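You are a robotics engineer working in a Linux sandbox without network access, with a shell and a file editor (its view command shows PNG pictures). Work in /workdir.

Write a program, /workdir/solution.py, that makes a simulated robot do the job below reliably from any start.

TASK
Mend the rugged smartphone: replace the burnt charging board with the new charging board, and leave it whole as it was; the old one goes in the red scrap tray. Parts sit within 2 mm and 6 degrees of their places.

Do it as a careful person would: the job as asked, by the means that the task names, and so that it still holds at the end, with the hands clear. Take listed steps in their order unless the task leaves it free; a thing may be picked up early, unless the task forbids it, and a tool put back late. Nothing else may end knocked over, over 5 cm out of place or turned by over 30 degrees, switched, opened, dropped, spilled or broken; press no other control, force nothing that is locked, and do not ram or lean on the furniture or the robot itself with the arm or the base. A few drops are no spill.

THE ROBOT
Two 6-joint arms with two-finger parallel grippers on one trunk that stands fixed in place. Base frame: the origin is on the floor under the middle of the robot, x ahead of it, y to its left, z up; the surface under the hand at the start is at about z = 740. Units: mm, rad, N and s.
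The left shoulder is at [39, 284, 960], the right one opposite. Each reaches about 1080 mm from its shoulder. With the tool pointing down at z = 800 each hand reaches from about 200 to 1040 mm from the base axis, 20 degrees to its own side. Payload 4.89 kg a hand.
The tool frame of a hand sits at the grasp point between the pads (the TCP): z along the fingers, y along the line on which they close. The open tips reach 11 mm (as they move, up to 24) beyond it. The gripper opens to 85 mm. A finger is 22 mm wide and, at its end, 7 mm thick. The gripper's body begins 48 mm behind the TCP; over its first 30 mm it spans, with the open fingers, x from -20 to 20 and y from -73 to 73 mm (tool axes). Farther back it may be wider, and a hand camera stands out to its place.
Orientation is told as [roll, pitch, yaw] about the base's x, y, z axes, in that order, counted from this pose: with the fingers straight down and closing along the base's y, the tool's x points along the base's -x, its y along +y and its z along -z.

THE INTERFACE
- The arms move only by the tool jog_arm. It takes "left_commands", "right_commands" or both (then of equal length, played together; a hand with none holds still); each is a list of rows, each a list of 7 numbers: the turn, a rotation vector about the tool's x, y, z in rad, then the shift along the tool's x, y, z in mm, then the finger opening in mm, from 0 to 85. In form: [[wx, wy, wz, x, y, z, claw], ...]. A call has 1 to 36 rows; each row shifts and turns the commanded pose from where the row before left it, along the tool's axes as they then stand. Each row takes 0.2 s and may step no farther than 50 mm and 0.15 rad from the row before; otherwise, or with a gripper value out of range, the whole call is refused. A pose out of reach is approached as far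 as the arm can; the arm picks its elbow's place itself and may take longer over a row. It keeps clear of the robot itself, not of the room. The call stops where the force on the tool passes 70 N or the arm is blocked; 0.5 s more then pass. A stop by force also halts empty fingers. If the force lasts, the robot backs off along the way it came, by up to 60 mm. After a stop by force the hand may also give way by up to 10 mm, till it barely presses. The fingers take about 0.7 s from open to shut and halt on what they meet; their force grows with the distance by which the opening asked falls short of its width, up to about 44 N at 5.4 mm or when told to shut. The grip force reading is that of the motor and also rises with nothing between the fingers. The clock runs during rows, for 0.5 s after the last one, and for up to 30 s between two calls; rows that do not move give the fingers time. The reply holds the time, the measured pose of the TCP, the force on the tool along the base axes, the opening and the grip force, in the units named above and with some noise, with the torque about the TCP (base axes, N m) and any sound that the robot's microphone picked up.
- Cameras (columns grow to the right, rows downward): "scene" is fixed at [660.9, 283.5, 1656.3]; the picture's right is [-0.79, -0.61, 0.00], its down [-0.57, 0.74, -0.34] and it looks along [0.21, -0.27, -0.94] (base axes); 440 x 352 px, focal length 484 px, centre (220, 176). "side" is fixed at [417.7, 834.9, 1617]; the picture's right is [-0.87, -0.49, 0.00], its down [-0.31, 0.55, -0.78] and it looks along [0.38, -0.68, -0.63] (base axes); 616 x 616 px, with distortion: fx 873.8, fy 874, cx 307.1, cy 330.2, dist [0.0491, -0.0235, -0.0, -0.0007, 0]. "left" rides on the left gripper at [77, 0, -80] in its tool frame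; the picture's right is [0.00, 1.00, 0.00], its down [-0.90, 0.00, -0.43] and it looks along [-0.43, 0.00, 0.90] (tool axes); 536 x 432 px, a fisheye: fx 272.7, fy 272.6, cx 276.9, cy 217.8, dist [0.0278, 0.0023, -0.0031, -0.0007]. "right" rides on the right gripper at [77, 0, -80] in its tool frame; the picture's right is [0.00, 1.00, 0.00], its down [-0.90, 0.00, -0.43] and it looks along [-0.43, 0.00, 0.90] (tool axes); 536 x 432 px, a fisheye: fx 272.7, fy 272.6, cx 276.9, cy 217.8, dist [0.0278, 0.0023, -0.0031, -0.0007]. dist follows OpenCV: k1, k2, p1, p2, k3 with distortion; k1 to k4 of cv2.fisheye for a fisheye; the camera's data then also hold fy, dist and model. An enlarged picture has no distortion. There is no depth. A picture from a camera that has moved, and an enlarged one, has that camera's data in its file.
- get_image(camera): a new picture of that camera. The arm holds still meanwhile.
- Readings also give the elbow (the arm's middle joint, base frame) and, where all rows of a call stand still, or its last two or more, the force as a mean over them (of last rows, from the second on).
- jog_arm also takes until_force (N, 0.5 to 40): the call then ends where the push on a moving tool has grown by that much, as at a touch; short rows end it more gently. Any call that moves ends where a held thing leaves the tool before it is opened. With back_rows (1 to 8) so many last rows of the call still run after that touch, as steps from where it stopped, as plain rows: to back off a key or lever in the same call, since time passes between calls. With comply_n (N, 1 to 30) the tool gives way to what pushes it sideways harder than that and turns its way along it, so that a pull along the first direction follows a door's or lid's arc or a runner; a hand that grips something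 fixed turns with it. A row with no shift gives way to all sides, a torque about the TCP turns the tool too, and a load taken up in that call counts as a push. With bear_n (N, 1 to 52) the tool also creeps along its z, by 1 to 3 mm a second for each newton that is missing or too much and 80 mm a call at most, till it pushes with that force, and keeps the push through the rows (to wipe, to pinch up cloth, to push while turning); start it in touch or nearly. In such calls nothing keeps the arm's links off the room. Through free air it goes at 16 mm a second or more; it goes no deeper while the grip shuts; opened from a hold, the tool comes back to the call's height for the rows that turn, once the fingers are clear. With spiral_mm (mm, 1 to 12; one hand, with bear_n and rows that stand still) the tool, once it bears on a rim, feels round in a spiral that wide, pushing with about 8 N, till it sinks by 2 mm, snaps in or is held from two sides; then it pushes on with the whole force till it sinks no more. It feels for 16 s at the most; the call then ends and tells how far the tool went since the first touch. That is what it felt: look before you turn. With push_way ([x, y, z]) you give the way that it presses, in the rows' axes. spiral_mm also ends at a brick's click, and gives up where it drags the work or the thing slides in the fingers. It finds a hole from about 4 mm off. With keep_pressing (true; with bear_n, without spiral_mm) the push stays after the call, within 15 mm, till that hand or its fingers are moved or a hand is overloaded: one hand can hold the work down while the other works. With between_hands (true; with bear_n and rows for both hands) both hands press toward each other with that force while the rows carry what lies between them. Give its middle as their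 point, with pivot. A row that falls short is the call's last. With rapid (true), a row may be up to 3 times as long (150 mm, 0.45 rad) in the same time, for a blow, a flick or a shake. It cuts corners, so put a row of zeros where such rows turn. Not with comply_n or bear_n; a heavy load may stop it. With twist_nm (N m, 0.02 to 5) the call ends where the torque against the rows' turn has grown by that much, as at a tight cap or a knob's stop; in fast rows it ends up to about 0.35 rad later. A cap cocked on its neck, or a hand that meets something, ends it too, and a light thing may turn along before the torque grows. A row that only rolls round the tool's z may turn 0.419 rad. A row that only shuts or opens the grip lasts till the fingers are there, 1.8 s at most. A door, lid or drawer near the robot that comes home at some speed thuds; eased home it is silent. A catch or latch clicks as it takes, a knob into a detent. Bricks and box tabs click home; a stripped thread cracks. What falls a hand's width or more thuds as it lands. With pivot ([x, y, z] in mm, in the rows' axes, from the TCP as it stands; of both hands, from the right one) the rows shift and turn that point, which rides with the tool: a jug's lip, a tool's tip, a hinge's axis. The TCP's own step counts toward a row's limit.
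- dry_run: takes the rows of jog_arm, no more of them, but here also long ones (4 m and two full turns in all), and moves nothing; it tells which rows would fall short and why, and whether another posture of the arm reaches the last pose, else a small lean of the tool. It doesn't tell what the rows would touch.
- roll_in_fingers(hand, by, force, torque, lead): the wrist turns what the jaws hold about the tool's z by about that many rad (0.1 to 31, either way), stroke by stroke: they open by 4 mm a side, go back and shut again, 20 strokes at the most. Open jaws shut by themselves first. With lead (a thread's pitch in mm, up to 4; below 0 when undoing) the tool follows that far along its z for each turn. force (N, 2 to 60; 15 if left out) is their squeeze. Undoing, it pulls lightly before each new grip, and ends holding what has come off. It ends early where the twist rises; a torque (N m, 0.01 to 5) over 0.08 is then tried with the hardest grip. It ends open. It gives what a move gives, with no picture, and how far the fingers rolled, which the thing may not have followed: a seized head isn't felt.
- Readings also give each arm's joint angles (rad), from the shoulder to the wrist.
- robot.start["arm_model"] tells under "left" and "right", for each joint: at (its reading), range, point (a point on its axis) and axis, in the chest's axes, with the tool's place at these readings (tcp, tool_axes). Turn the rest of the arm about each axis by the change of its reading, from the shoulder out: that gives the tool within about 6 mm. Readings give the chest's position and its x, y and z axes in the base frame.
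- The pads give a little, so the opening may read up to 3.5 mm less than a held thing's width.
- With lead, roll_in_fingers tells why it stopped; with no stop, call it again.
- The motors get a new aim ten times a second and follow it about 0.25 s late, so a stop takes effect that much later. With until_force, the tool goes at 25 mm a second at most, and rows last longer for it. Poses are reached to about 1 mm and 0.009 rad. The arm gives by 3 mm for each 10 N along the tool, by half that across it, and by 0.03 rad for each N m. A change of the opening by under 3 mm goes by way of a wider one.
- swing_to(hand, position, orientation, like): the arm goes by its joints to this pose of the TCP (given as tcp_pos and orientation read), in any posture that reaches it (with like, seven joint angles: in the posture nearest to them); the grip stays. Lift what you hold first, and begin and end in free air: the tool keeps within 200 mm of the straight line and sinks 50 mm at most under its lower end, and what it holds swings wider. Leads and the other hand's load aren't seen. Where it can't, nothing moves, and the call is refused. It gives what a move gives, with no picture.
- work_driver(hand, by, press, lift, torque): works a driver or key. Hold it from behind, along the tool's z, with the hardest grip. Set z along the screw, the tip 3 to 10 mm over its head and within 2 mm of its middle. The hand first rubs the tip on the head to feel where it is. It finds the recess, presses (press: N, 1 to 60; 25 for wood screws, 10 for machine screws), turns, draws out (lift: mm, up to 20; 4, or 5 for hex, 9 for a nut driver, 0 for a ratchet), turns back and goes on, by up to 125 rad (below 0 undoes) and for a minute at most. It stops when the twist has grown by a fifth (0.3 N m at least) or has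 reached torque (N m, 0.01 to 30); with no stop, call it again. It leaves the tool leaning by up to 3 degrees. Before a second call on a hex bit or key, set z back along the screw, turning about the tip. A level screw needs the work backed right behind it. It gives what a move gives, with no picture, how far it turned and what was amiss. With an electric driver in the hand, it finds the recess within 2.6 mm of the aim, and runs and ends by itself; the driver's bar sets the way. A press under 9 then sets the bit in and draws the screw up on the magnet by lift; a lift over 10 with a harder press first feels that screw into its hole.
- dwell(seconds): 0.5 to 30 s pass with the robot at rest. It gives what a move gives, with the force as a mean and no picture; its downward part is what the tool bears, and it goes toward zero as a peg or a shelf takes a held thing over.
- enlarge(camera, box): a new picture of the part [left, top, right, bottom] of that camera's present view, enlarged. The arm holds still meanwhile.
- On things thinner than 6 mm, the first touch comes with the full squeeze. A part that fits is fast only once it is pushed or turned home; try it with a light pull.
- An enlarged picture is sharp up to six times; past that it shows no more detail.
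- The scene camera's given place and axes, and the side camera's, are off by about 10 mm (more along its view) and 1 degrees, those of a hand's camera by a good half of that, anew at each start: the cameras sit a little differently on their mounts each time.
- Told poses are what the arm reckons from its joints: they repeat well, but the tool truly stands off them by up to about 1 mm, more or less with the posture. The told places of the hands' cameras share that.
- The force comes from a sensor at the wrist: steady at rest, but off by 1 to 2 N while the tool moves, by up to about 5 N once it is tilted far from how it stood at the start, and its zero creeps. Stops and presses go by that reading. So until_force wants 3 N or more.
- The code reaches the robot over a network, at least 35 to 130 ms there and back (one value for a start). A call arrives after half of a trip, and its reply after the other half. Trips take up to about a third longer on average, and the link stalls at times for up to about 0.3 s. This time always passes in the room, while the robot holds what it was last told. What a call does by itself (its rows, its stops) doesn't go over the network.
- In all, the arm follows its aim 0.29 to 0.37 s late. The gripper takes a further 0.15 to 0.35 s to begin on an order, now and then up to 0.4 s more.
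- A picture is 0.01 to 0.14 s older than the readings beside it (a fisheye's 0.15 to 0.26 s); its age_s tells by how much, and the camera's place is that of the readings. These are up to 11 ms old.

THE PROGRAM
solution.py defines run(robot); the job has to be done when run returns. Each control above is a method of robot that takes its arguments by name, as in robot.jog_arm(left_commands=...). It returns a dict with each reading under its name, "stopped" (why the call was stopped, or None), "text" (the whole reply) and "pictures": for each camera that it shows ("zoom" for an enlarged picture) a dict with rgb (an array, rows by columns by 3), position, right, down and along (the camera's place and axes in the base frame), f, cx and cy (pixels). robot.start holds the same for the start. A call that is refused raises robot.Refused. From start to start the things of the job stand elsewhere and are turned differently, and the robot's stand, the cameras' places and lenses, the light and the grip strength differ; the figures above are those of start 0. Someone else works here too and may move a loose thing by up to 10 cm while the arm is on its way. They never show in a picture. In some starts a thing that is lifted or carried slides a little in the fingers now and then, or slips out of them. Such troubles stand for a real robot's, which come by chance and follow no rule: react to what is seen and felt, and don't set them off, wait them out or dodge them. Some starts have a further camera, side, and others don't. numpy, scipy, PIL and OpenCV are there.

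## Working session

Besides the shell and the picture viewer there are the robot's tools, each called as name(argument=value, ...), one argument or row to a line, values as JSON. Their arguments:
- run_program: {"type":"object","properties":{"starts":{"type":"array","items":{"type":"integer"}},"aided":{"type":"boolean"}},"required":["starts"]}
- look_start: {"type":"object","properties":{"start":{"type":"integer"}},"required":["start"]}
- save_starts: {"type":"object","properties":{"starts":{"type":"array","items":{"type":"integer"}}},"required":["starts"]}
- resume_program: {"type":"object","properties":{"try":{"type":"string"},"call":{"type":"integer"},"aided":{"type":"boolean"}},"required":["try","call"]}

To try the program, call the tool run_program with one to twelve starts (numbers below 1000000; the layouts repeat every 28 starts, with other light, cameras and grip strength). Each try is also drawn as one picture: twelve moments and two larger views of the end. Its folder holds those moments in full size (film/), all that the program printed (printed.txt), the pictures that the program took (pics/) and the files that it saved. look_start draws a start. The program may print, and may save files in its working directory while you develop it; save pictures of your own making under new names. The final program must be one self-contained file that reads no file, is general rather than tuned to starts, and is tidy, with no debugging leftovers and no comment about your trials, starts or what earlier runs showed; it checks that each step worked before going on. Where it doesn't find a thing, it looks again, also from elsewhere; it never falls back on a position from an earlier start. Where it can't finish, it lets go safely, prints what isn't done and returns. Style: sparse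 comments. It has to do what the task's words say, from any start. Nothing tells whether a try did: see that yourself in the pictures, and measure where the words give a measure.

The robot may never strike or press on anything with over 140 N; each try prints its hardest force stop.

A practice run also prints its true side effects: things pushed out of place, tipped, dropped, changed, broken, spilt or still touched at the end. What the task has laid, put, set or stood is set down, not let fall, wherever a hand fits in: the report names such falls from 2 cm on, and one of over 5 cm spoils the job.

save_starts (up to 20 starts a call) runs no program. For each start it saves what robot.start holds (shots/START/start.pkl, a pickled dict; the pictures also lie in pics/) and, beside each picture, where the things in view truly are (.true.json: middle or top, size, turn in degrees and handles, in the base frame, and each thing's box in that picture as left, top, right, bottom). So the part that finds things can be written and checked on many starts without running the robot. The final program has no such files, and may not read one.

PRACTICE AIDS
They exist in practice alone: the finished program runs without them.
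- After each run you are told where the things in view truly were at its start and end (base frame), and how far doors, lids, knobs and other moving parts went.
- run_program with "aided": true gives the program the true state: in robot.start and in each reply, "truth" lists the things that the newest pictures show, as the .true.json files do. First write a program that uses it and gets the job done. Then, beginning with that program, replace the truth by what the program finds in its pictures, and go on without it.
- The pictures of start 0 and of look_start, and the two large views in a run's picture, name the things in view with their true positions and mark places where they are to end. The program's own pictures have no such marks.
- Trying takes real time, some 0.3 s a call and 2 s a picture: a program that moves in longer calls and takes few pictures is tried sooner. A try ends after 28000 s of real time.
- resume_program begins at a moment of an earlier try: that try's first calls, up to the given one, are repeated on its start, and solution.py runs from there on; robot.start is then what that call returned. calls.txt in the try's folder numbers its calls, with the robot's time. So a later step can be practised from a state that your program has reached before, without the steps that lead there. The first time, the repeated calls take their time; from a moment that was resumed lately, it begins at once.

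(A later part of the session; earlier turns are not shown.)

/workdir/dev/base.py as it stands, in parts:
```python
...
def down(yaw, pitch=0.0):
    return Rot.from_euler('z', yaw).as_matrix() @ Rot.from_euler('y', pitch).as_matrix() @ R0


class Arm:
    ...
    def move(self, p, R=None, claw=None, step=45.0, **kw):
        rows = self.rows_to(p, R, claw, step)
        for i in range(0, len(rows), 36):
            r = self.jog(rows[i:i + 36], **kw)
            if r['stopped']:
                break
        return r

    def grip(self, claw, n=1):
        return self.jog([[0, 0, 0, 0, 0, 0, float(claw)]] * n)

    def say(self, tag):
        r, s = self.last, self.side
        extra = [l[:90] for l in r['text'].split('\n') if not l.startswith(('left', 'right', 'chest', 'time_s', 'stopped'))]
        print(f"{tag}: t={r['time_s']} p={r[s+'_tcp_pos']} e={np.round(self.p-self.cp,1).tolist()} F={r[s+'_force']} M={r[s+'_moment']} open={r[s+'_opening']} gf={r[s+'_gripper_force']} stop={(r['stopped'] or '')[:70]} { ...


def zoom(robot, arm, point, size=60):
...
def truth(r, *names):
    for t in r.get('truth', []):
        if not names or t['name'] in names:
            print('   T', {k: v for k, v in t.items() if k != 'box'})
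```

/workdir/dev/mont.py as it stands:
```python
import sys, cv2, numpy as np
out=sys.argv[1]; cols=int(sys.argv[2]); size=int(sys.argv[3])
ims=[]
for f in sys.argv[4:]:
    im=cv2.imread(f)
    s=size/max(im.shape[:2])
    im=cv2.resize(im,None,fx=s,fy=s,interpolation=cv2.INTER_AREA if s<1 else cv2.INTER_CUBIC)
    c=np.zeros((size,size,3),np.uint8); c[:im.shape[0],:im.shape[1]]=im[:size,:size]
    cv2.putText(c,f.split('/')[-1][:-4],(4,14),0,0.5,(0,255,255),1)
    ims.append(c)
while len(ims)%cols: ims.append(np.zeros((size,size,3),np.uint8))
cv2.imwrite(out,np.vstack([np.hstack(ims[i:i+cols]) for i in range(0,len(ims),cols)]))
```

run_program(
  starts=[18],
  aided=true,
)

```text
start 18: the program ran to its end; ended at 45 s after 42 calls; force stops 0; side effects: none; picture: runs/006_start18/film.png
truly, at the start (base frame, mm): charging board middle [604.0, -9.0, 753.0], turned -74.0 degrees; back cover middle [737.0, 100.0, 774.0], turned -90.0 degrees; rugged phone frame middle [737.0, 100.0, 763.0], turned -90.0 degrees; camera module middle [778.0, 112.0, 768.0], turned -90.0 degrees; corner guard middle [797.0, 123.0, 774.0], turned -90.0 degrees; corner guard middle [797.0, 77.0, 774.0], turned -90.0 degrees; corner guard middle [677.0, 123.0, 774.0], turned -90.0 degrees; corner guard middle [677.0, 77.0, 774.0], turned -90.0 degrees; red scrap tray top [862.0, -70.0, 744.0], turned -90.0 degrees; cover rest middle [697.0, 345.0, 745.0], turned -90.0 degrees; spares rest middle [604.0, -9.0, 745.0], turned -74.0 degrees; pin block middle [772.0, -90.0, 745.0], turned -90.0 degrees; yellow lead middle [631.0, -467.0, 742.0]; scrap tray middle [862.0, -70.0, 752.0], turned -90.0 degrees
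truly, at the end (base frame, mm): charging board middle [604.0, -9.0, 753.0], turned -74.0 degrees; back cover middle [737.0, 100.0, 774.0], turned -90.0 degrees; rugged phone frame middle [737.0, 100.0, 763.0], turned -90.0 degrees; camera module middle [778.0, 112.0, 768.0], turned -90.0 degrees; corner guard middle [797.0, 123.0, 774.0], turned -90.0 degrees; corner guard middle [797.0, 77.0, 774.0], turned -90.0 degrees; corner guard middle [772.0, -29.0, 751.0], turned -90.0 degrees; corner guard middle [677.0, 77.0, 774.0], turned -90.0 degrees; red scrap tray top [862.0, -70.0, 744.0], turned -90.0 degrees; pin block middle [772.0, -90.0, 745.0], turned -90.0 degrees; scrap tray middle [862.0, -70.0, 752.0], turned -90.0 degrees; spares rest middle [604.0, -9.0, 745.0], turned -74.0 degrees; leaflet middle [1037.0, 12.0, 873.0], turned -96.0 degrees; cover rest middle [697.0, 345.0, 745.0], turned -90.0 degrees; loan phone middle [876.0, -405.0, 773.0], turned -90.0 degrees; yellow small plug middle [749.0, -444.0, 744.0], turned -90.0 degrees
, -0.01] open=26.0 gf=0.1 stop= 
s: t=27.6 p=[826.6, -87.6, 834.6] e=[-10.4, 0.6, 2.8] F=[-0.3, 0.1, 0.0] M=[-0.03, -0.04, -0.01] open=26.0 gf=0.1 stop= 
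rest: t=29.4 p=[826.6, -87.6, 834.6] e=[-10.4, 0.6, 2.8] F=[-0.1, 0.3, -0.2] M=[-0.05, -0.03, -0.02] open=26.0 gf=0.0 stop= 
a: t=31.6 p=[665.7, 124.0, 832.1] e=[-11.3, 1.0, 2.1] F=[0.3, -0.4, 0.0] M=[0.06, 0.05, 0.02] open=26.0 gf=0.0 stop= 
a: t=33.4 p=[665.4, 124.4, 799.7] e=[-11.6, 1.4, 2.2] F=[-0.2, 0.3, -0.1] M=[-0.03, -0.03, 0.01] open=26.0 gf=0.1 stop= 
grip: t=34.7 p=[665.6, 124.0, 799.8] e=[-11.4, 1.0, 2.3] F=[0.1, -2.6, 0.0] M=[-0.09, 0.03, -0.03] open=14.9 gf=37.6 stop= ['heard: pop']
pull: t=36.4 p=[665.1, 124.3, 809.8] e=[-11.9, 1.3, 2.3] F=[-0.1, 0.0, -0.1] M=[-0.02, -0.01, -0.02] open=14.9 gf=38.2 stop= 
a: t=39.0 p=[760.0, -28.9, 832.9] e=[-12.0, 1.1, 2.9] F=[-0.5, 0.0, -0.3] M=[-0.01, -0.08, 0.0] open=14.9 gf=38.1 stop= 
a: t=40.0 p=[760.4, -28.7, 788.0] e=[-11.6, 1.3, 3.0] F=[0.0, 0.4, 0.4] M=[-0.06, -0.01, 0.02] open=14.9 gf=37.4 stop= 
in: t=43.5 p=[761.0, -28.8, 777.6] e=[-11.0, 1.2, 0.0] F=[0.8, 0.1, 1.1] M=[-0.05, 0.07, -0.02] open=14.9 gf=37.6 stop=stopped in row 14 (left hand): the force on the tool changed by as muc 
   T {'name': 'corner guard', 'centre': [797.0, 123.0, 774.0], 'size': [15.0, 15.0, 15.0], 'yaw': -90.0, 'tilt': 0, 'foot_top_z': [766.0, 781.0]}
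   T {'name': 'corner guard', 'centre': [797.0, 77.0, 774.0], 'size': [15.0, 15.0, 15.0], 'yaw': -90.0, 'tilt': 0, 'foot_top_z': [766.0, 781.0]}
   T {'name': 'corner guard', 'centre': [772.0, -29.0, 752.0], 'size': [15.0, 15.0, 15.0], 'yaw': -90.0, 'tilt': 2, 'foot_top_z': [744.0, 759.0]}
   T {'name': 'corner guard', 'centre': [677.0, 77.0, 774.0], 'size': [15.0, 15.0, 15.0], 'yaw': -90.0, 'tilt': 0, 'foot_top_z': [766.0, 781.0]}
open: t=44.9 p=[761.0, -28.8, 777.6] e=[-11.0, 1.2, 0.0] F=[0.9, 0.0, 0.4] M=[-0.02, 0.13, -0.01] open=26.0 gf=0.0 stop= 
   T {'name': 'corner guard', 'centre': [797.0, 123.0, 774.0], 'size': [15.0, 15.0, 15.0], 'yaw': -90.0, 'tilt': 0, 'foot_top_z': [766.0, 781.0]}
   T {'name': 'corner guard', 'centre': [797.0, 77.0, 774.0], 'size': [15.0, 15.0, 15.0], 'yaw': -90.0, 'tilt': 0, 'foot_top_z': [766.0, 781.0]}
   T {'name': 'corner guard', 'centre': [772.0, -29.0, 751.0], 'size': [15.0, 15.0, 15.0], 'yaw': -90.0, 'tilt': 0, 'foot_top_z': [744.0, 759.0]}
   T {'name': 'corner guard', 'centre': [677.0, 77.0, 774.0], 'size': [15.0, 15.0, 15.0], 'yaw': -90.0, 'tilt': 0, 'foot_top_z': [766.0, 781.0]}
```

```bash
cd /workdir; D=$(ls -d runs/* | tail -1); cut -c1-75 $D/printed.txt | head -28;  python3 dev/mont.py pics/m1.png 3 536 $(ls $D/pics/*.png | grep -v 000_ | tail -6)
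```

```text
a: t=3.3 p=[772.4, -89.6, 849.1] e=[0.4, 0.4, -0.9] F=[-0.4, 0.3, -0.7] M=[
a: t=4.5 p=[825.8, -88.3, 832.7] e=[-11.2, 1.7, 2.7] F=[0.3, 0.6, 0.2] M=[-
s: t=5.5 p=[825.7, -88.4, 833.0] e=[-11.6, 1.6, 3.0] F=[0.4, 0.1, 0.2] M=[-
s: t=6.4 p=[825.7, -88.4, 833.0] e=[-11.9, 1.6, 3.0] F=[0.1, 0.4, 0.5] M=[-
s: t=7.3 p=[826.3, -88.3, 832.8] e=[-11.6, 1.7, 2.8] F=[0.1, 0.3, 0.1] M=[-
s: t=8.3 p=[826.3, -88.1, 832.7] e=[-11.9, 1.9, 2.7] F=[-0.1, 0.5, 0.2] M=[
s: t=9.2 p=[826.3, -88.1, 832.7] e=[-12.2, 1.9, 2.7] F=[-0.5, 0.2, 0.2] M=[
s: t=11.0 p=[827.2, -87.4, 832.8] e=[-11.6, 2.6, 2.8] F=[0.2, -0.2, -0.4] M
s: t=11.9 p=[827.1, -87.5, 832.7] e=[-11.7, 2.2, 2.7] F=[0.4, -0.2, -0.4] M
s: t=12.8 p=[827.2, -87.4, 832.7] e=[-11.6, 2.0, 2.7] F=[0.6, -0.5, -0.5] M
s: t=13.7 p=[827.1, -87.5, 832.7] e=[-11.7, 1.6, 2.7] F=[0.4, -0.3, -0.3] M
s: t=14.6 p=[827.2, -87.5, 832.7] e=[-11.6, 1.3, 2.7] F=[0.3, -0.2, -0.2] M
s: t=15.6 p=[827.8, -87.0, 832.8] e=[-11.0, 1.5, 2.8] F=[-0.3, -0.1, -0.1] 
s: t=16.5 p=[827.5, -87.2, 832.7] e=[-11.3, 1.0, 2.7] F=[-0.2, 0.4, -0.5] M
s: t=17.4 p=[827.6, -87.2, 832.8] e=[-11.2, 1.0, 2.5] F=[0.0, 0.3, -0.2] M=
s: t=18.3 p=[827.4, -87.3, 833.6] e=[-11.4, 0.9, 3.0] F=[0.4, 0.9, 0.2] M=[
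s: t=19.2 p=[827.4, -87.2, 833.7] e=[-11.4, 1.0, 2.8] F=[0.2, 0.6, 0.1] M=[
s: t=20.1 p=[827.4, -87.2, 833.6] e=[-11.4, 1.0, 2.4] F=[0.2, 0.6, 0.0] M=[
s: t=21.0 p=[827.4, -87.2, 833.6] e=[-11.4, 1.0, 2.1] F=[0.3, 0.8, 0.3] M=[
s: t=22.0 p=[827.5, -87.3, 834.6] e=[-11.3, 0.9, 2.8] F=[-0.6, 0.1, 0.1] M=
s: t=22.9 p=[827.5, -87.2, 834.6] e=[-11.0, 1.0, 2.8] F=[-0.7, 0.1, 0.3] M=
s: t=23.8 p=[827.5, -87.3, 834.6] e=[-10.7, 0.9, 2.8] F=[-0.4, 0.4, 0.3] M=
s: t=24.7 p=[827.5, -87.3, 834.6] e=[-10.4, 0.9, 2.8] F=[-0.6, 0.2, 0.2] M=
s: t=25.6 p=[827.5, -87.3, 834.6] e=[-10.1, 0.9, 2.8] F=[-0.2, 0.2, 0.1] M=
s: t=26.5 p=[826.6, -87.7, 834.6] e=[-10.7, 0.5, 2.8] F=[-0.4, 0.4, -0.4] M
s: t=27.6 p=[826.6, -87.6, 834.6] e=[-10.4, 0.6, 2.8] F=[-0.3, 0.1, 0.0] M=
rest: t=29.4 p=[826.6, -87.6, 834.6] e=[-10.4, 0.6, 2.8] F=[-0.1, 0.3, -0.2
a: t=31.6 p=[665.7, 124.0, 832.1] e=[-11.3, 1.0, 2.1] F=[0.3, -0.4, 0.0] M=
```

View /workdir/pics/m1.png

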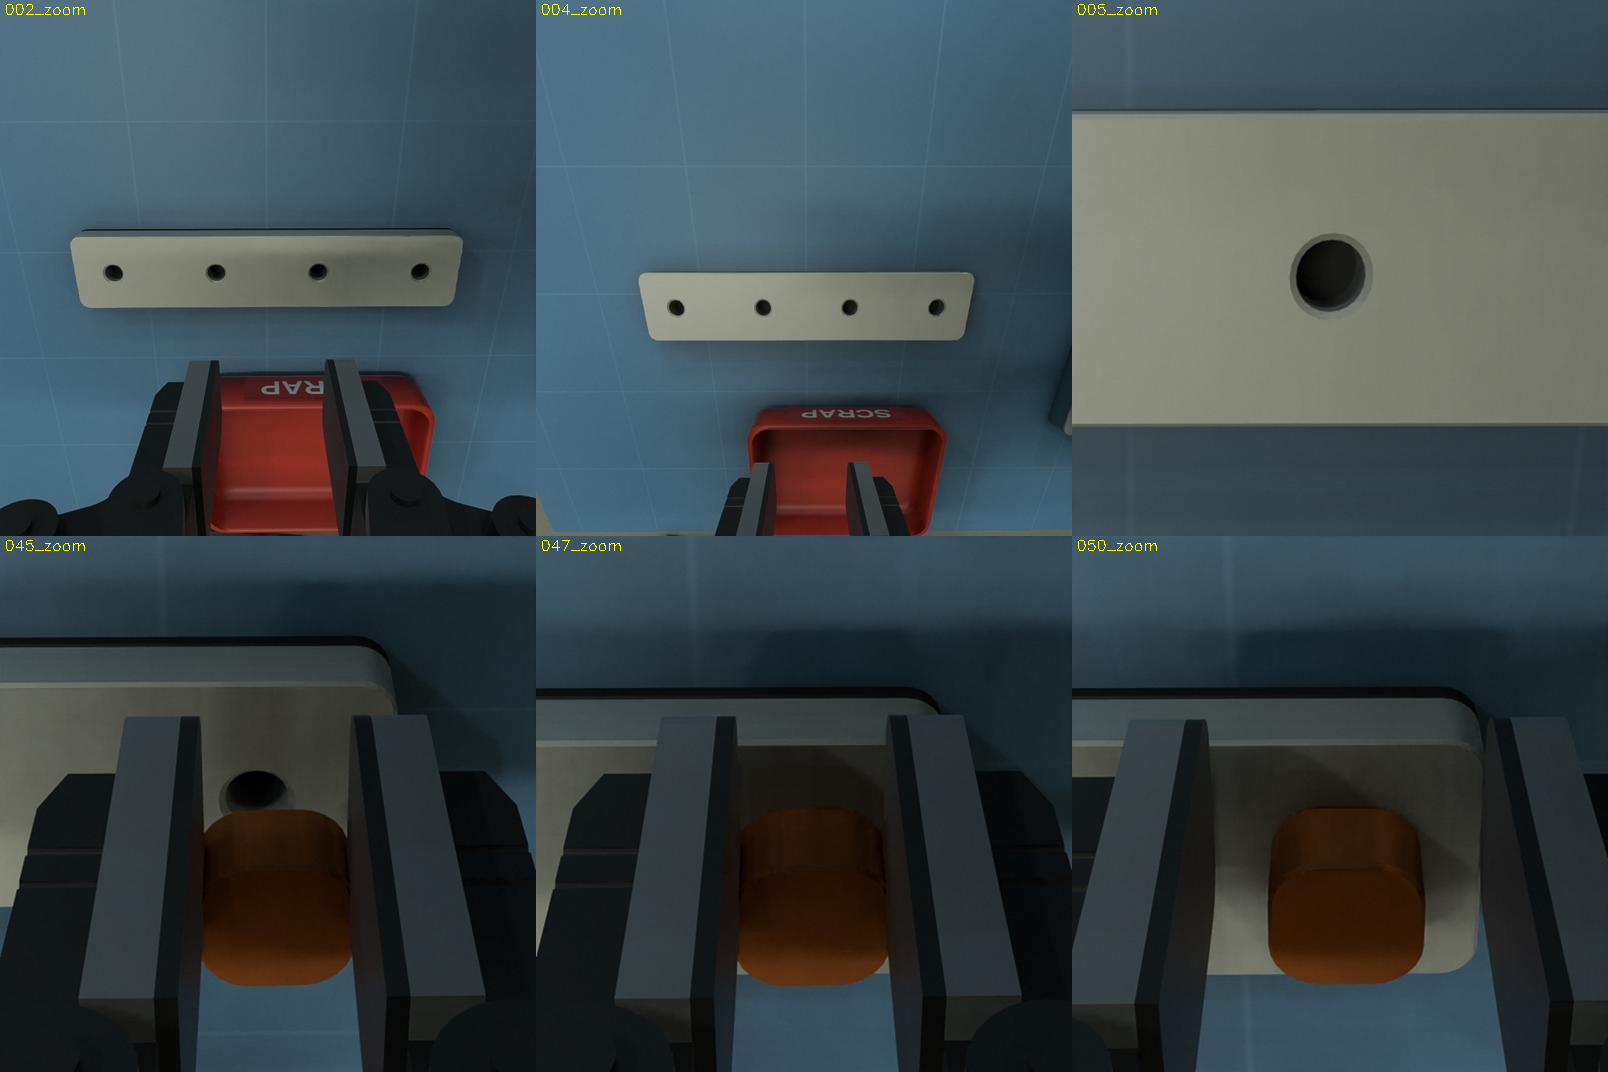

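```bash
cd /workdir; cat > dev/e1.py <<'E'

def run(robot):
    L = Arm(robot, 'left')
    X, Y = 737, 100
    for i, (a, b) in enumerate([(-60, 23), (-60, -23), (60, 23), (60, -23)]):
        L.move([X + a, Y + b, 830], down(0), claw=26)
        L.move([X + a, Y + b, 797.5])
        L.grip(0); L.say('grip')
        L.move(L.cp + [0, 0, 10], step=2); L.say('pull')
        L.move(L.cp + [0, 0, 20])
        L.move([X + 35, Y - 250 + 40 * i, 830])
        L.move([X + 35, Y - 250 + 40 * i, 785])
        L.move([X + 35, Y - 250 + 40 * i, 770], step=1, until_force=4); L.say('in')
        L.grip(26)
        L.move(L.cp + [0, 0, 50])
    L.move([X - 40 + 60, Y + 245, 850], claw=50)
    zoom(robot, L, [X - 40, Y + 245, 750], 180)
    L.move([X + 50, Y, 850], claw=50)
    zoom(robot, L, [X, Y, 770], 160)
    L.move([X, Y, 830])
    L.move([X, Y, 796.5])
    L.grip(0); L.say('grip')
    for i in range(5):
        L.move(L.cp + [0, 0, 2]); L.say('pull')
    L.move(L.cp + [0, 0, 30])
    r = robot.get_image(camera='left')
    r = robot.enlarge(camera='side', box=[250, 330, 450, 530])
    L.move([X - 40, Y + 245, 830])
    L.move([X - 40, Y + 245, 785])
    L.move([X - 40, Y + 245, 760], step=1.5, until_force=4); L.say('down')
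    L.grip(50)
    L.move(L.cp + [0, 0, 60])
    r = robot.get_image(camera='left')
    truth(r, 'back cover')
    L.move([X + 50, Y, 850], claw=85)
    r = zoom(robot, L, [X, Y, 770], 160)
    truth(r)
    L.move([X + 25, Y, 820], claw=85)
    r = zoom(robot, L, [X - 45, Y, 765], 70)
    truth(r)
E
cat dev/base.py dev/e1.py > solution.py
```

```text
(no output)
```

run_program(
  starts=[18],
  aided=true,
)

```text
start 18: the program ran to its end; ended at 88 s after 65 calls; force stops 0; side effects: none; picture: runs/007_start18/film.png
truly, at the start (base frame, mm): charging board middle [604.0, -9.0, 753.0], turned -74.0 degrees; back cover middle [737.0, 100.0, 774.0], turned -90.0 degrees; rugged phone frame middle [737.0, 100.0, 763.0], turned -90.0 degrees; camera module middle [778.0, 112.0, 768.0], turned -90.0 degrees; corner guard middle [797.0, 123.0, 774.0], turned -90.0 degrees; corner guard middle [797.0, 77.0, 774.0], turned -90.0 degrees; corner guard middle [677.0, 123.0, 774.0], turned -90.0 degrees; corner guard middle [677.0, 77.0, 774.0], turned -90.0 degrees; red scrap tray top [862.0, -70.0, 744.0], turned -90.0 degrees; cover rest middle [697.0, 345.0, 745.0], turned -90.0 degrees; spares rest middle [604.0, -9.0, 745.0], turned -74.0 degrees; pin block middle [772.0, -90.0, 745.0], turned -90.0 degrees; yellow lead middle [631.0, -467.0, 742.0]; scrap tray middle [862.0, -70.0, 752.0], turned -90.0 degrees
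truly, at the end (base frame, mm): phone battery middle [731.0, 100.0, 761.0], turned -90.0 degrees; charging board middle [604.0, -9.0, 753.0], turned -74.0 degrees; back cover middle [697.0, 345.0, 756.0], turned -90.0 degrees; rugged phone frame middle [737.0, 100.0, 763.0], turned -90.0 degrees; main board middle [776.0, 100.0, 761.0], turned -90.0 degrees; camera module middle [778.0, 112.0, 768.0], turned -90.0 degrees; loudspeaker middle [684.0, 100.0, 766.0], turned -90.0 degrees; link cable middle [730.0, 95.0, 767.0], turned -90.0 degrees; corner guard middle [772.0, -70.0, 751.0], turned -90.0 degrees; corner guard middle [772.0, -30.0, 751.0], turned -90.0 degrees; corner guard middle [772.0, -150.0, 751.0], turned -90.0 degrees; corner guard middle [772.0, -110.0, 751.0], turned -90.0 degrees; burnt charging board middle [688.0, 100.0, 762.0], turned -90.0 degrees; red scrap tray top [862.0, -70.0, 744.0], turned -90.0 degrees; pin block middle [772.0, -90.0, 745.0], turned -90.0 degrees; spares rest middle [604.0, -9.0, 745.0], turned -74.0 degrees
.0, 25.0], 'yaw': -90.0, 'tilt': 0, 'foot_top_z': [740.0, 765.0]}
   T {'name': 'pin block', 'centre': [772.0, -90.0, 745.0], 'size': [150.0, 30.0, 10.0], 'yaw': -90.0, 'tilt': 0, 'foot_top_z': [740.0, 750.0]}
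   T {'name': 'phone battery', 'centre': [731.0, 100.0, 761.0], 'size': [44.0, 48.0, 7.0], 'yaw': -90.0, 'tilt': 0, 'foot_top_z': [758.0, 765.0]}
   T {'name': 'charging board', 'centre': [604.0, -9.0, 753.0], 'size': [26.0, 22.0, 5.0], 'yaw': -74.0, 'tilt': 0, 'foot_top_z': [751.0, 756.0]}
   T {'name': 'back cover', 'centre': [697.0, 345.0, 756.0], 'size': [62.0, 136.0, 10.0], 'yaw': -90.0, 'tilt': 0, 'foot_top_z': [751.0, 761.0]}
   T {'name': 'rugged phone frame', 'centre': [737.0, 100.0, 763.0], 'size': [62.0, 136.0, 18.0], 'yaw': -90.0, 'tilt': 0, 'foot_top_z': [754.0, 772.0]}
   T {'name': 'main board', 'centre': [776.0, 100.0, 761.0], 'size': [50.0, 30.0, 6.0], 'yaw': -90.0, 'tilt': 0, 'foot_top_z': [758.0, 765.0]}
   T {'name': 'camera module', 'centre': [778.0, 112.0, 768.0], 'size': [14.0, 14.0, 9.0], 'yaw': -90.0, 'tilt': 0, 'foot_top_z': [763.0, 772.0]}
   T {'name': 'loudspeaker', 'centre': [684.0, 100.0, 766.0], 'size': [26.0, 12.0, 5.0], 'yaw': -90.0, 'tilt': 0, 'foot_top_z': [764.0, 769.0]}
   T {'name': 'link cable', 'centre': [730.0, 95.0, 767.0], 'size': [10.0, 74.0, 4.0], 'yaw': -90.0, 'tilt': 0, 'foot_top_z': [765.0, 769.0]}
   T {'name': 'corner guard', 'centre': [772.0, -70.0, 751.0], 'size': [15.0, 15.0, 15.0], 'yaw': -90.0, 'tilt': 0, 'foot_top_z': [744.0, 759.0]}
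   T {'name': 'corner guard', 'centre': [772.0, -30.0, 751.0], 'size': [15.0, 15.0, 15.0], 'yaw': -90.0, 'tilt': 0, 'foot_top_z': [744.0, 759.0]}
   T {'name': 'corner guard', 'centre': [772.0, -150.0, 751.0], 'size': [15.0, 15.0, 15.0], 'yaw': -90.0, 'tilt': 0, 'foot_top_z': [744.0, 759.0]}
   T {'name': 'corner guard', 'centre': [772.0, -110.0, 751.0], 'size': [15.0, 15.0, 15.0], 'yaw': -90.0, 'tilt': 0, 'foot_top_z': [744.0, 759.0]}
   T {'name': 'burnt charging board', 'centre': [688.0, 100.0, 762.0], 'size': [26.0, 22.0, 5.0], 'yaw': -90.0, 'tilt': 0, 'foot_top_z': [760.0, 765.0]}
   T {'name': 'red scrap tray', 'top': [862.0, -70.0, 744.0], 'size': [94.0, 69.0], 'yaw': -90.0}
   T {'name': 'pin block', 'centre': [772.0, -90.0, 745.0], 'size': [150.0, 30.0, 10.0], 'yaw': -90.0, 'tilt': 0, 'foot_top_z': [740.0, 750.0]}
   T {'name': 'spares rest', 'centre': [604.0, -9.0, 745.0], 'size': [50.0, 24.0, 11.0], 'yaw': -74.0, 'tilt': 0, 'foot_top_z': [740.0, 751.0]}
```

```bash
cd /workdir; D=$(ls -d runs/* | tail -1); grep -v '   T' $D/printed.txt | cut -c1-190; grep '   T' $D/printed.txt | sort -u | grep -v -e yellow -e guard;  python3 dev/mont.py pics/m1.png 3 536 $(ls $D/pics/*.png | grep -v 000_ | tail -7 | head -6); ls $D/pics | tail -2; tail -1 $D/calls.txt
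```

```text
grip: t=4.5 p=[677.1, 123.0, 797.6] e=[0.1, 0.0, 0.1] F=[-0.3, -1.0, 0.2] M=[-0.08, -0.04, 0.0] open=14.9 gf=37.5 stop= 
pull: t=6.3 p=[677.0, 123.1, 806.9] e=[0.0, 0.1, -0.6] F=[-0.2, 0.5, 0.0] M=[-0.08, 0.0, -0.01] open=14.9 gf=37.4 stop= ['heard: pop']
in: t=13.7 p=[772.8, -149.6, 775.1] e=[0.8, 0.4, 0.0] F=[0.1, 0.3, 1.0] M=[-0.07, -0.01, 0.0] open=14.9 gf=37.7 stop=stopped in row 13 (left hand): the force on the tool changed by as muc 
grip: t=20.3 p=[677.1, 76.4, 796.9] e=[0.1, -0.6, -0.6] F=[-0.2, -0.2, -0.1] M=[-0.09, -0.06, 0.01] open=14.9 gf=37.4 stop= 
pull: t=22.0 p=[677.8, 76.9, 806.9] e=[0.8, -0.1, -0.6] F=[-1.1, 0.1, -0.4] M=[-0.03, -0.17, -0.03] open=14.9 gf=37.2 stop= ['heard: pop']
in: t=29.1 p=[772.7, -109.9, 774.4] e=[0.7, 0.1, 0.0] F=[0.8, -0.1, 0.6] M=[0.02, 0.07, 0.0] open=14.9 gf=37.6 stop=stopped in row 15 (left hand): the force on the tool changed by as muc 
grip: t=37.7 p=[797.8, 123.0, 797.5] e=[0.8, 0.0, 0.0] F=[0.1, -0.3, 0.6] M=[-0.08, 0.01, 0.0] open=14.9 gf=37.8 stop= 
pull: t=39.4 p=[798.1, 122.9, 807.7] e=[1.1, -0.1, 0.2] F=[-0.1, -0.2, -0.8] M=[0.01, -0.01, -0.02] open=14.9 gf=38.0 stop= ['heard: pop']
in: t=46.2 p=[772.8, -70.1, 774.8] e=[0.8, -0.1, 0.0] F=[0.0, 0.0, 0.7] M=[-0.02, -0.02, -0.01] open=14.9 gf=37.7 stop=stopped in row 14 (left hand): the force on the tool changed by as muc 
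grip: t=52.4 p=[798.0, 76.6, 797.6] e=[1.0, -0.4, 0.1] F=[0.3, -1.2, 0.2] M=[-0.04, 0.03, 0.0] open=14.9 gf=37.8 stop= 
pull: t=54.1 p=[797.9, 76.7, 807.4] e=[0.9, -0.3, -0.1] F=[0.1, 0.3, -0.6] M=[-0.03, 0.0, -0.01] open=14.9 gf=38.1 stop= ['heard: pop']
in: t=60.9 p=[772.9, -30.3, 775.3] e=[0.9, -0.3, 0.0] F=[0.2, 0.6, 1.0] M=[-0.08, 0.01, -0.02] open=14.9 gf=37.6 stop=stopped in row 14 (left hand): the force on the tool changed by as muc 
grip: t=71.4 p=[737.2, 99.7, 795.6] e=[0.2, -0.3, -0.9] F=[0.0, 0.3, 0.2] M=[-0.04, 0.0, 0.01] open=36.0 gf=37.7 stop= 
pull: t=72.3 p=[737.1, 99.6, 797.7] e=[0.1, -0.4, -0.8] F=[0.9, -0.1, -0.9] M=[0.0, 0.12, 0.01] open=36.0 gf=37.9 stop= 
pull: t=73.2 p=[737.0, 99.7, 799.6] e=[0.0, -0.3, -0.9] F=[0.6, 0.4, -1.0] M=[-0.06, 0.09, 0.0] open=36.0 gf=37.8 stop= 
pull: t=74.2 p=[737.2, 100.0, 801.7] e=[0.2, 0.0, -0.8] F=[0.2, -0.2, -0.9] M=[0.01, 0.02, 0.0] open=36.0 gf=37.4 stop= 
pull: t=75.1 p=[736.9, 99.6, 803.5] e=[-0.1, -0.4, -1.0] F=[0.0, 0.1, -1.1] M=[-0.03, 0.0, -0.02] open=36.0 gf=37.9 stop= 
pull: t=76.0 p=[737.0, 99.6, 805.5] e=[0.0, -0.4, -1.0] F=[0.6, -0.1, -0.9] M=[0.0, 0.09, 0.01] open=36.0 gf=37.4 stop= 
down: t=81.9 p=[697.3, 344.8, 777.6] e=[0.3, -0.2, 0.0] F=[0.3, 0.6, 0.9] M=[-0.1, 0.06, -0.01] open=36.0 gf=37.4 stop=stopped in row 8 (left hand): the force on the tool changed by as much 
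   T {'name': 'back cover', 'centre': [697.0, 345.0, 756.0], 'size': [62.0, 136.0, 10.0], 'yaw': -90.0, 'tilt': 0, 'foot_top_z': [751.0, 761.0]}
   T {'name': 'burnt charging board', 'centre': [688.0, 100.0, 762.0], 'size': [26.0, 22.0, 5.0], 'yaw': -90.0, 'tilt': 0, 'foot_top_z': [760.0, 765.0]}
   T {'name': 'camera module', 'centre': [778.0, 112.0, 768.0], 'size': [14.0, 14.0, 9.0], 'yaw': -90.0, 'tilt': 0, 'foot_top_z': [763.0, 772.0]}
   T {'name': 'charging board', 'centre': [604.0, -9.0, 753.0], 'size': [26.0, 22.0, 5.0], 'yaw': -74.0, 'tilt': 0, 'foot_top_z': [751.0, 756.0]}
   T {'name': 'link cable', 'centre': [730.0, 95.0, 767.0], 'size': [10.0, 74.0, 4.0], 'yaw': -90.0, 'tilt': 0, 'foot_top_z': [765.0, 769.0]}
   T {'name': 'loudspeaker', 'centre': [684.0, 100.0, 766.0], 'size': [26.0, 12.0, 5.0], 'yaw': -90.0, 'tilt': 0, 'foot_top_z': [764.0, 769.0]}
   T {'name': 'main board', 'centre': [776.0, 100.0, 761.0], 'size': [50.0, 30.0, 6.0], 'yaw': -90.0, 'tilt': 0, 'foot_top_z': [758.0, 765.0]}
   T {'name': 'phone battery', 'centre': [731.0, 100.0, 761.0], 'size': [44.0, 48.0, 7.0], 'yaw': -90.0, 'tilt': 0, 'foot_top_z': [758.0, 765.0]}
   T {'name': 'pin block', 'centre': [772.0, -90.0, 745.0], 'size': [150.0, 30.0, 10.0], 'yaw': -90.0, 'tilt': 0, 'foot_top_z': [740.0, 750.0]}
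   T {'name': 'red scrap tray', 'top': [862.0, -70.0, 744.0], 'size': [94.0, 69.0], 'yaw': -90.0}
   T {'name': 'rugged phone frame', 'centre': [737.0, 100.0, 763.0], 'size': [62.0, 136.0, 18.0], 'yaw': -90.0, 'tilt': 0, 'foot_top_z': [754.0, 772.0]}
   T {'name': 'scrap tray', 'centre': [862.0, -70.0, 752.0], 'size': [100.0, 75.0, 25.0], 'yaw': -90.0, 'tilt': 0, 'foot_top_z': [740.0, 765.0]}
   T {'name': 'spares rest', 'centre': [604.0, -9.0, 745.0], 'size': [50.0, 24.0, 11.0], 'yaw': -74.0, 'tilt': 0, 'foot_top_z': [740.0, 751.0]}
079_zoom.json
079_zoom.png
65 87.7 s enlarge
```

View /workdir/pics/m1.png

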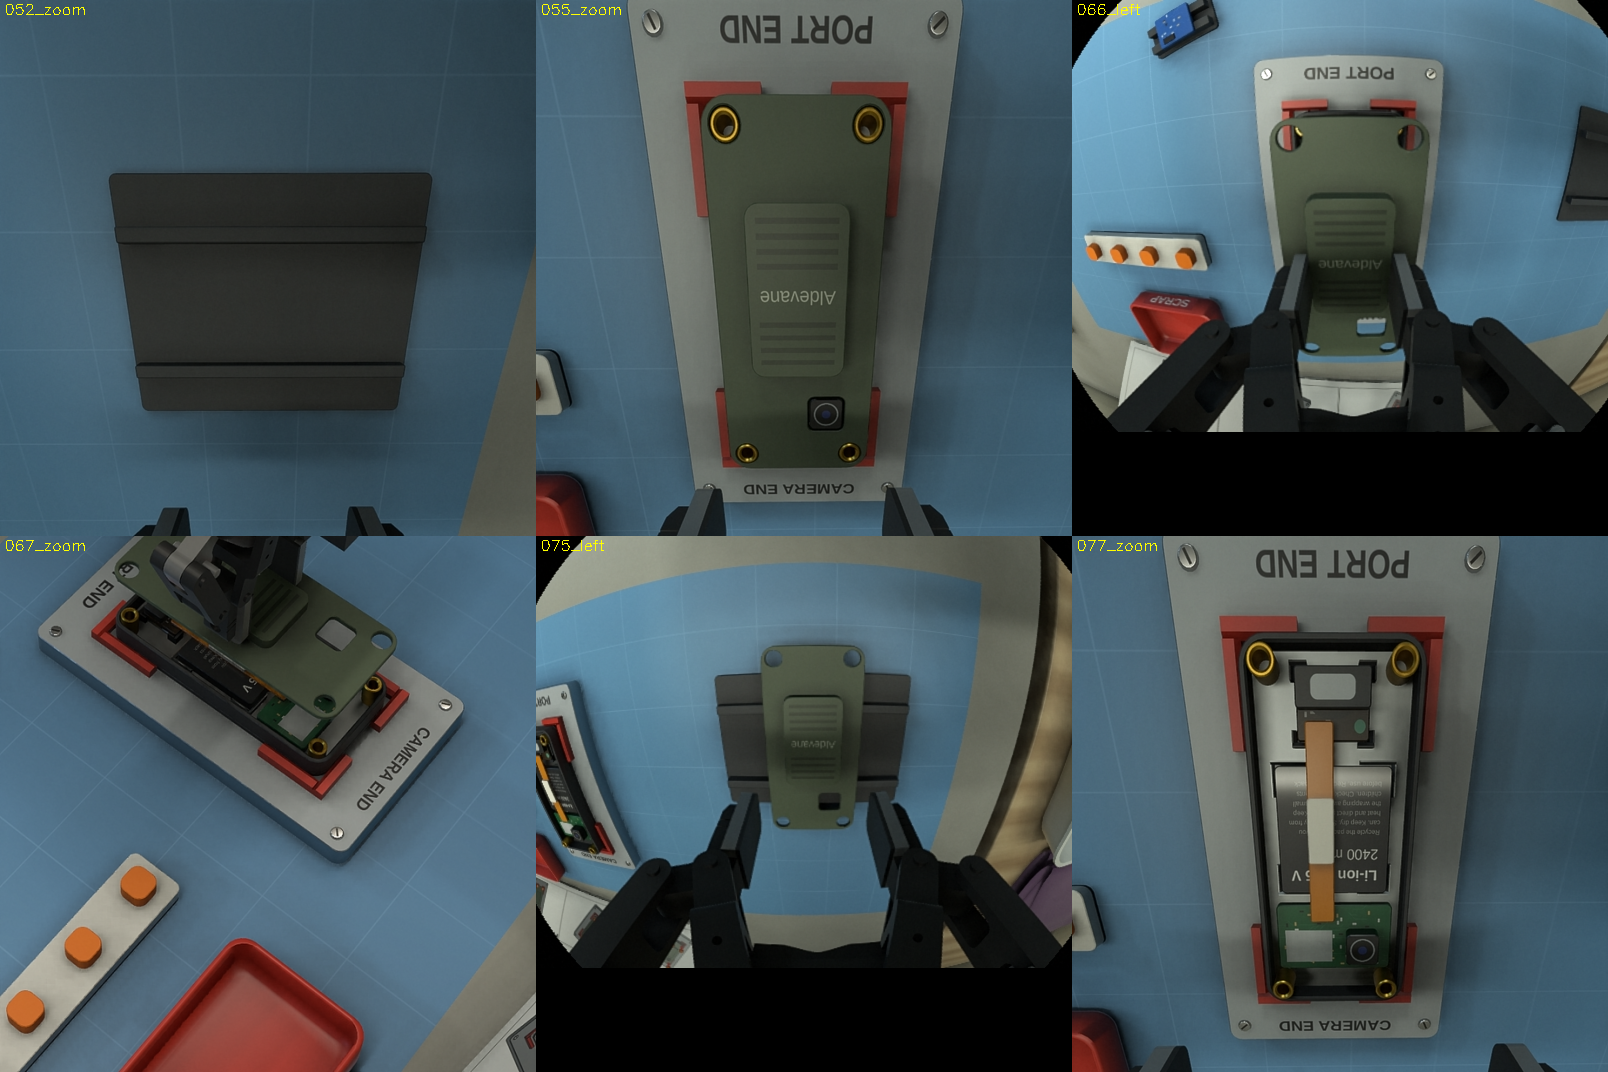

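```bash
cd /workdir; cat > dev/e1.py <<'E'

def run(robot):
    L = Arm(robot, 'left')
    X, Y = 737, 100
    zoom(robot, L, [X - 48, Y, 765], 55)
    L.move([X - 30, Y, 810], down(0), claw=85)
    zoom(robot, L, [X - 48, Y, 765], 55)
    L.move([X - 48, Y, 810], down(math.pi / 2))
    zoom(robot, L, [X - 48, Y, 765], 55)
    L.move([X - 5, Y, 810], down(math.pi / 2, -0.5))
    zoom(robot, L, [X - 35, Y, 765], 60)
    zoom(robot, L, [X + 20, Y, 765], 60)
    L.move([X - 5, Y, 830], down(0))
    L.move([X - 30, Y, 810], down(-math.pi / 2, -0.4))
    zoom(robot, L, [X - 45, Y, 765], 60)
    L.move([X - 30, Y, 840], down(0))
    L.move([604 + 77, -9, 820], down(0))
    zoom(robot, L, [604, -9, 753], 60)
    L.move([604, -9, 800], down(0, -0.4))
    zoom(robot, L, [604, -9, 753], 60)
    L.move([604, -9, 800], down(math.pi / 2, -0.4))
    zoom(robot, L, [604, -9, 753], 60)
E
cat dev/base.py dev/e1.py > solution.py
```

```text
(no output)
```

resume_program(
  try="runs/007_start18",
  call=64,
)

```text
start 18: the program ran to its end; ended at 108 s after 18 calls; force stops 0; side effects: none; picture: runs/008_start18/film.png
truly, at the start (base frame, mm): charging board middle [604.0, -9.0, 753.0], turned -74.0 degrees; back cover middle [737.0, 100.0, 774.0], turned -90.0 degrees; rugged phone frame middle [737.0, 100.0, 763.0], turned -90.0 degrees; camera module middle [778.0, 112.0, 768.0], turned -90.0 degrees; corner guard middle [797.0, 123.0, 774.0], turned -90.0 degrees; corner guard middle [797.0, 77.0, 774.0], turned -90.0 degrees; corner guard middle [677.0, 123.0, 774.0], turned -90.0 degrees; corner guard middle [677.0, 77.0, 774.0], turned -90.0 degrees; red scrap tray top [862.0, -70.0, 744.0], turned -90.0 degrees; cover rest middle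 [697.0, 345.0, 745.0], turned -90.0 degrees; spares rest middle [604.0, -9.0, 745.0], turned -74.0 degrees; pin block middle [772.0, -90.0, 745.0], turned -90.0 degrees; yellow lead middle [631.0, -467.0, 742.0]; scrap tray middle [862.0, -70.0, 752.0], turned -90.0 degrees
truly, at the end (base frame, mm): phone battery middle [731.0, 100.0, 761.0], turned -90.0 degrees; charging board middle [604.0, -9.0, 753.0], turned -74.0 degrees; back cover middle [697.0, 345.0, 756.0], turned -90.0 degrees; rugged phone frame middle [737.0, 100.0, 763.0], turned -90.0 degrees; main board middle [776.0, 100.0, 761.0], turned -90.0 degrees; camera module middle [778.0, 112.0, 768.0], turned -90.0 degrees; loudspeaker middle [684.0, 100.0, 766.0], turned -90.0 degrees; link cable middle [730.0, 95.0, 767.0], turned -90.0 degrees; corner guard middle [772.0, -70.0, 751.0], turned -90.0 degrees; corner guard middle [772.0, -30.0, 751.0], turned -90.0 degrees; corner guard middle [772.0, -150.0, 751.0], turned -90.0 degrees; corner guard middle [772.0, -110.0, 751.0], turned -90.0 degrees; burnt charging board middle [688.0, 100.0, 762.0], turned -90.0 degrees; red scrap tray top [862.0, -70.0, 744.0], turned -90.0 degrees; spares rest middle [604.0, -9.0, 745.0], turned -74.0 degrees; pin block middle [772.0, -90.0, 745.0], turned -90.0 degrees
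```

```bash
cd /workdir; D=$(ls -d runs/* | tail -1);  python3 dev/mont.py pics/m1.png 3 536 $(ls $D/pics/*.png | grep -v 000_ | tail -9)
```

```text
(no output)
```

View /workdir/pics/m1.png

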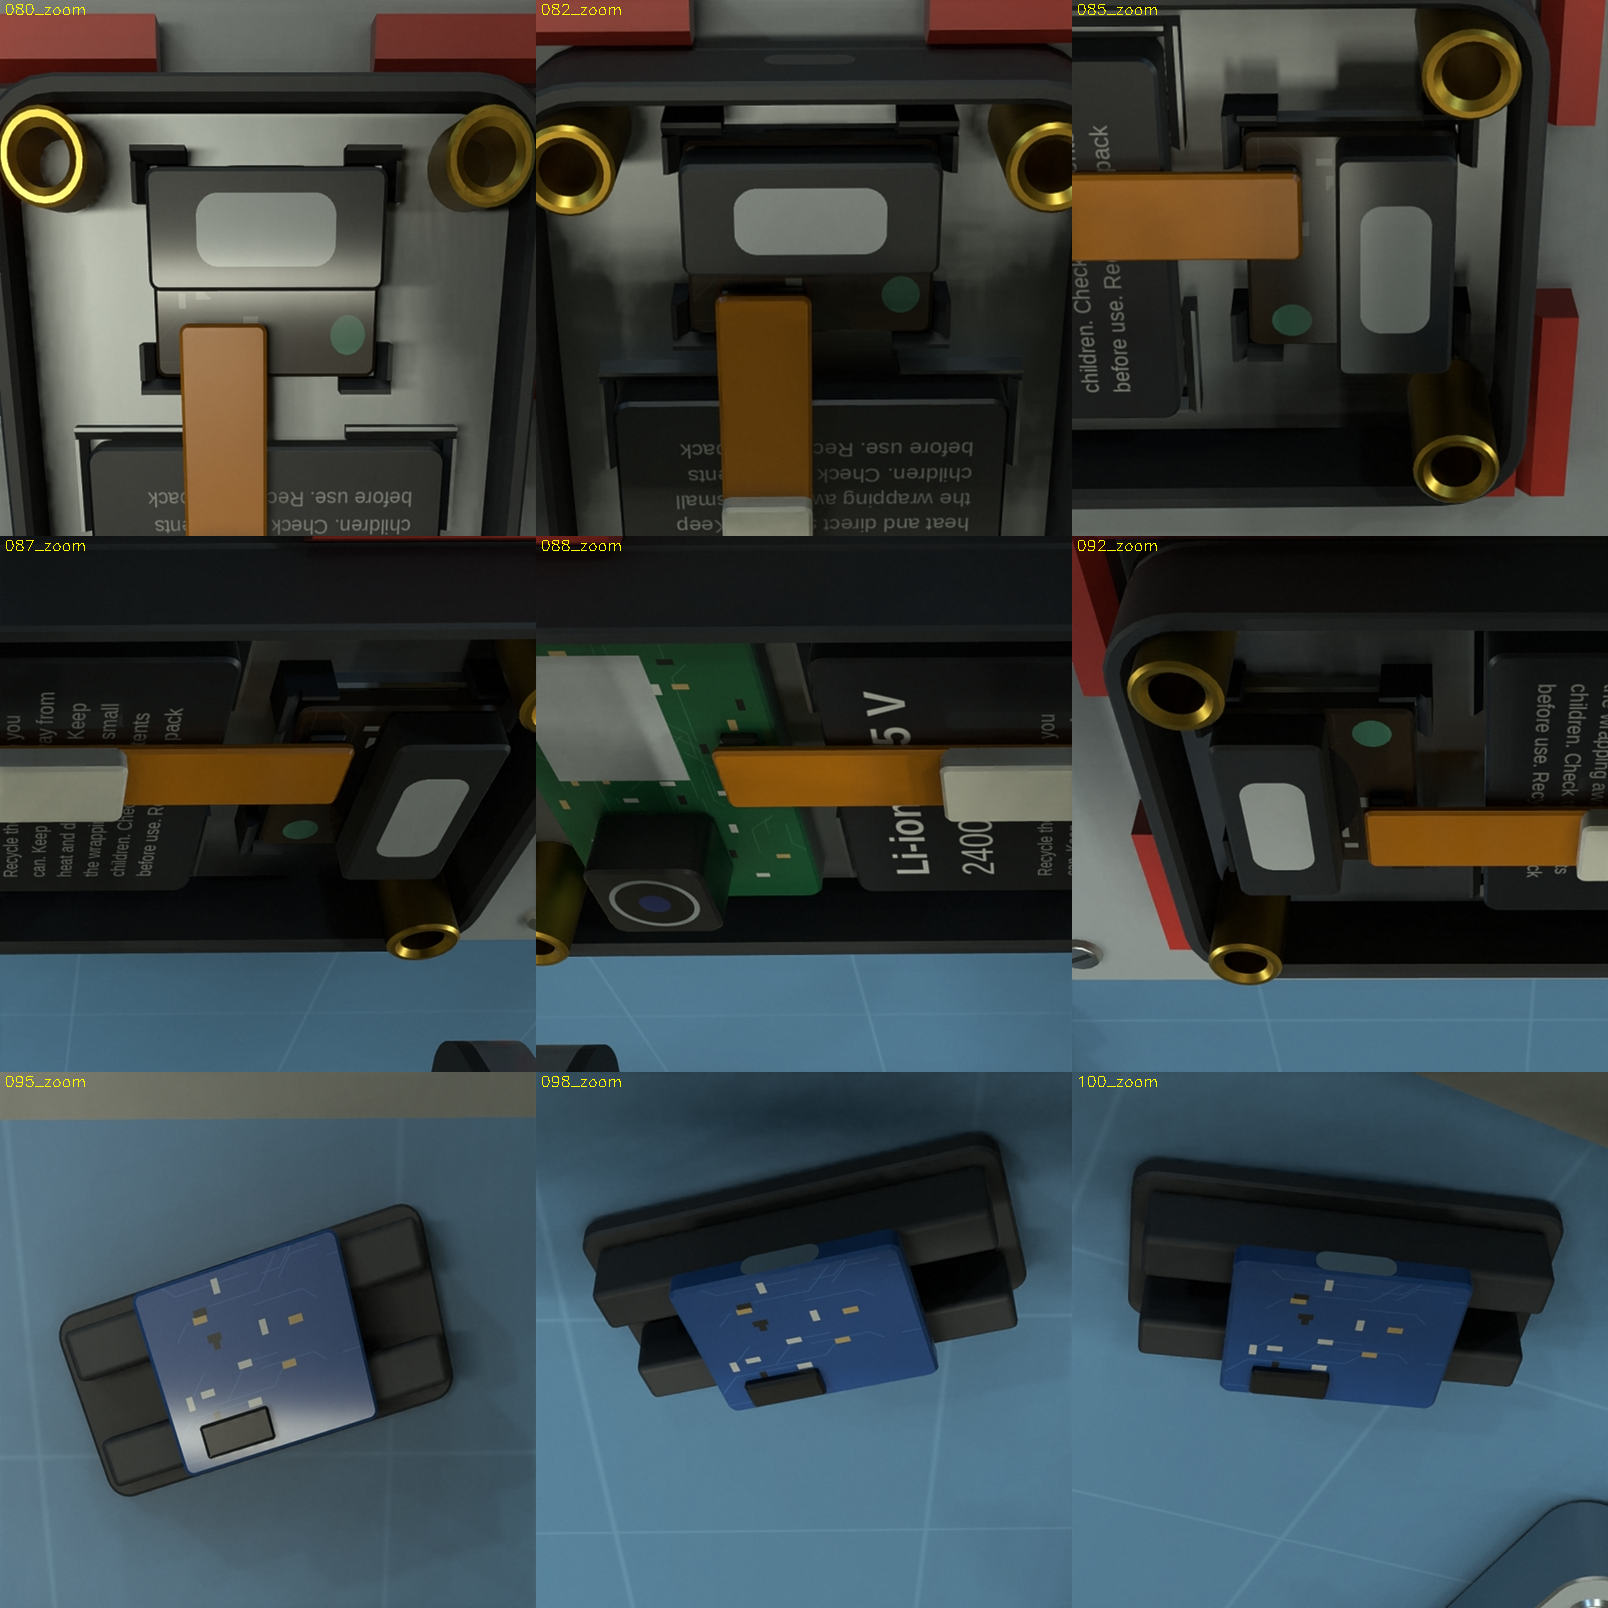

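```bash
cd /workdir; cat >> dev/base.py <<'E'


def fine(L, p, tol=0.3):
    p = np.array(p, float)
    L.move(p)
    for k in range(3):
        e = p - L.p
        if np.abs(e).max() < tol:
            break
        L.move(L.cp + e)
E
cat > dev/e1.py <<'E'

def run(robot):
    L = Arm(robot, 'left')
    X, Y = 737, 100
    L.move([X - 7, Y - 5, 815], down(0), claw=20)
    fine(L, [X - 7, Y - 5, 795]); L.say('over')
    L.move([X - 7, Y - 5, 785], step=1, until_force=3); L.say('touch battery')
    L.move(L.cp + [0, 0, 1]); L.say('up')
    L.grip(0); L.say('grip')
    zoom(robot, L, L.p - [10, 0, 22], 70)
    for i in range(4):
        L.move(L.cp + [0, 0, 1.5]); L.say('pull')
    L.move(L.cp + [0, 0, 30])
    r = zoom(robot, L, L.p - [10, 0, 22], 70); truth(r, 'link cable')
    L.move([X - 7, Y + 100, 820])
    L.move([X - 7, Y + 100, 772])
    L.move([X - 7, Y + 100, 755], step=1, until_force=3); L.say('down')
    L.grip(20)
    L.move(L.cp + [0, 0, 60], claw=30)
    r = zoom(robot, L, [X - 7, Y + 100, 742], 90); truth(r, 'link cable')
    L.move([X - 43, Y, 815])
    fine(L, [X - 43, Y, 798]); L.say('over')
    fine(L, [X - 43, Y, 789.2]); L.say('at')
    zoom(robot, L, [X - 50, Y, 765], 60)
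    L.grip(0); L.say('grip')
    for i in range(4):
        L.move(L.cp + [0, 0, 1.5]); L.say('pull')
    L.move(L.cp + [0, 0, 30])
    r = zoom(robot, L, L.p - [10, 0, 22], 60); truth(r, 'loudspeaker')
    L.move([X - 43, Y + 145, 820])
    L.move([X - 43, Y + 145, 772])
    L.move([X - 43, Y + 145, 755], step=1, until_force=3); L.say('down')
    L.grip(34)
    L.move(L.cp + [0, 0, 60], claw=30)
    r = zoom(robot, L, [X - 53, Y + 145, 742], 60); truth(r, 'loudspeaker')
    L.move([X - 43, Y, 815])
    zoom(robot, L, [X - 50, Y, 765], 60)
    fine(L, [X - 43, Y, 792]); L.say('over')
    L.move([X - 43, Y, 780], step=1, until_force=3); L.say('touch ribs')
    L.move(L.cp + [0, 0, 0.6]); L.say('up')
    L.grip(0); L.say('grip')
    for i in range(4):
        L.move(L.cp + [0, 0, 1.5]); L.say('pull')
    L.move(L.cp + [0, 0, 30])
    r = zoom(robot, L, L.p - [10, 0, 22], 60); truth(r, 'burnt charging board')
    L.move([X + 10, Y, 820])
    r = zoom(robot, L, [X - 49, Y, 760], 55)
E
cat dev/base.py dev/e1.py > solution.py
```

```text
(no output)
```

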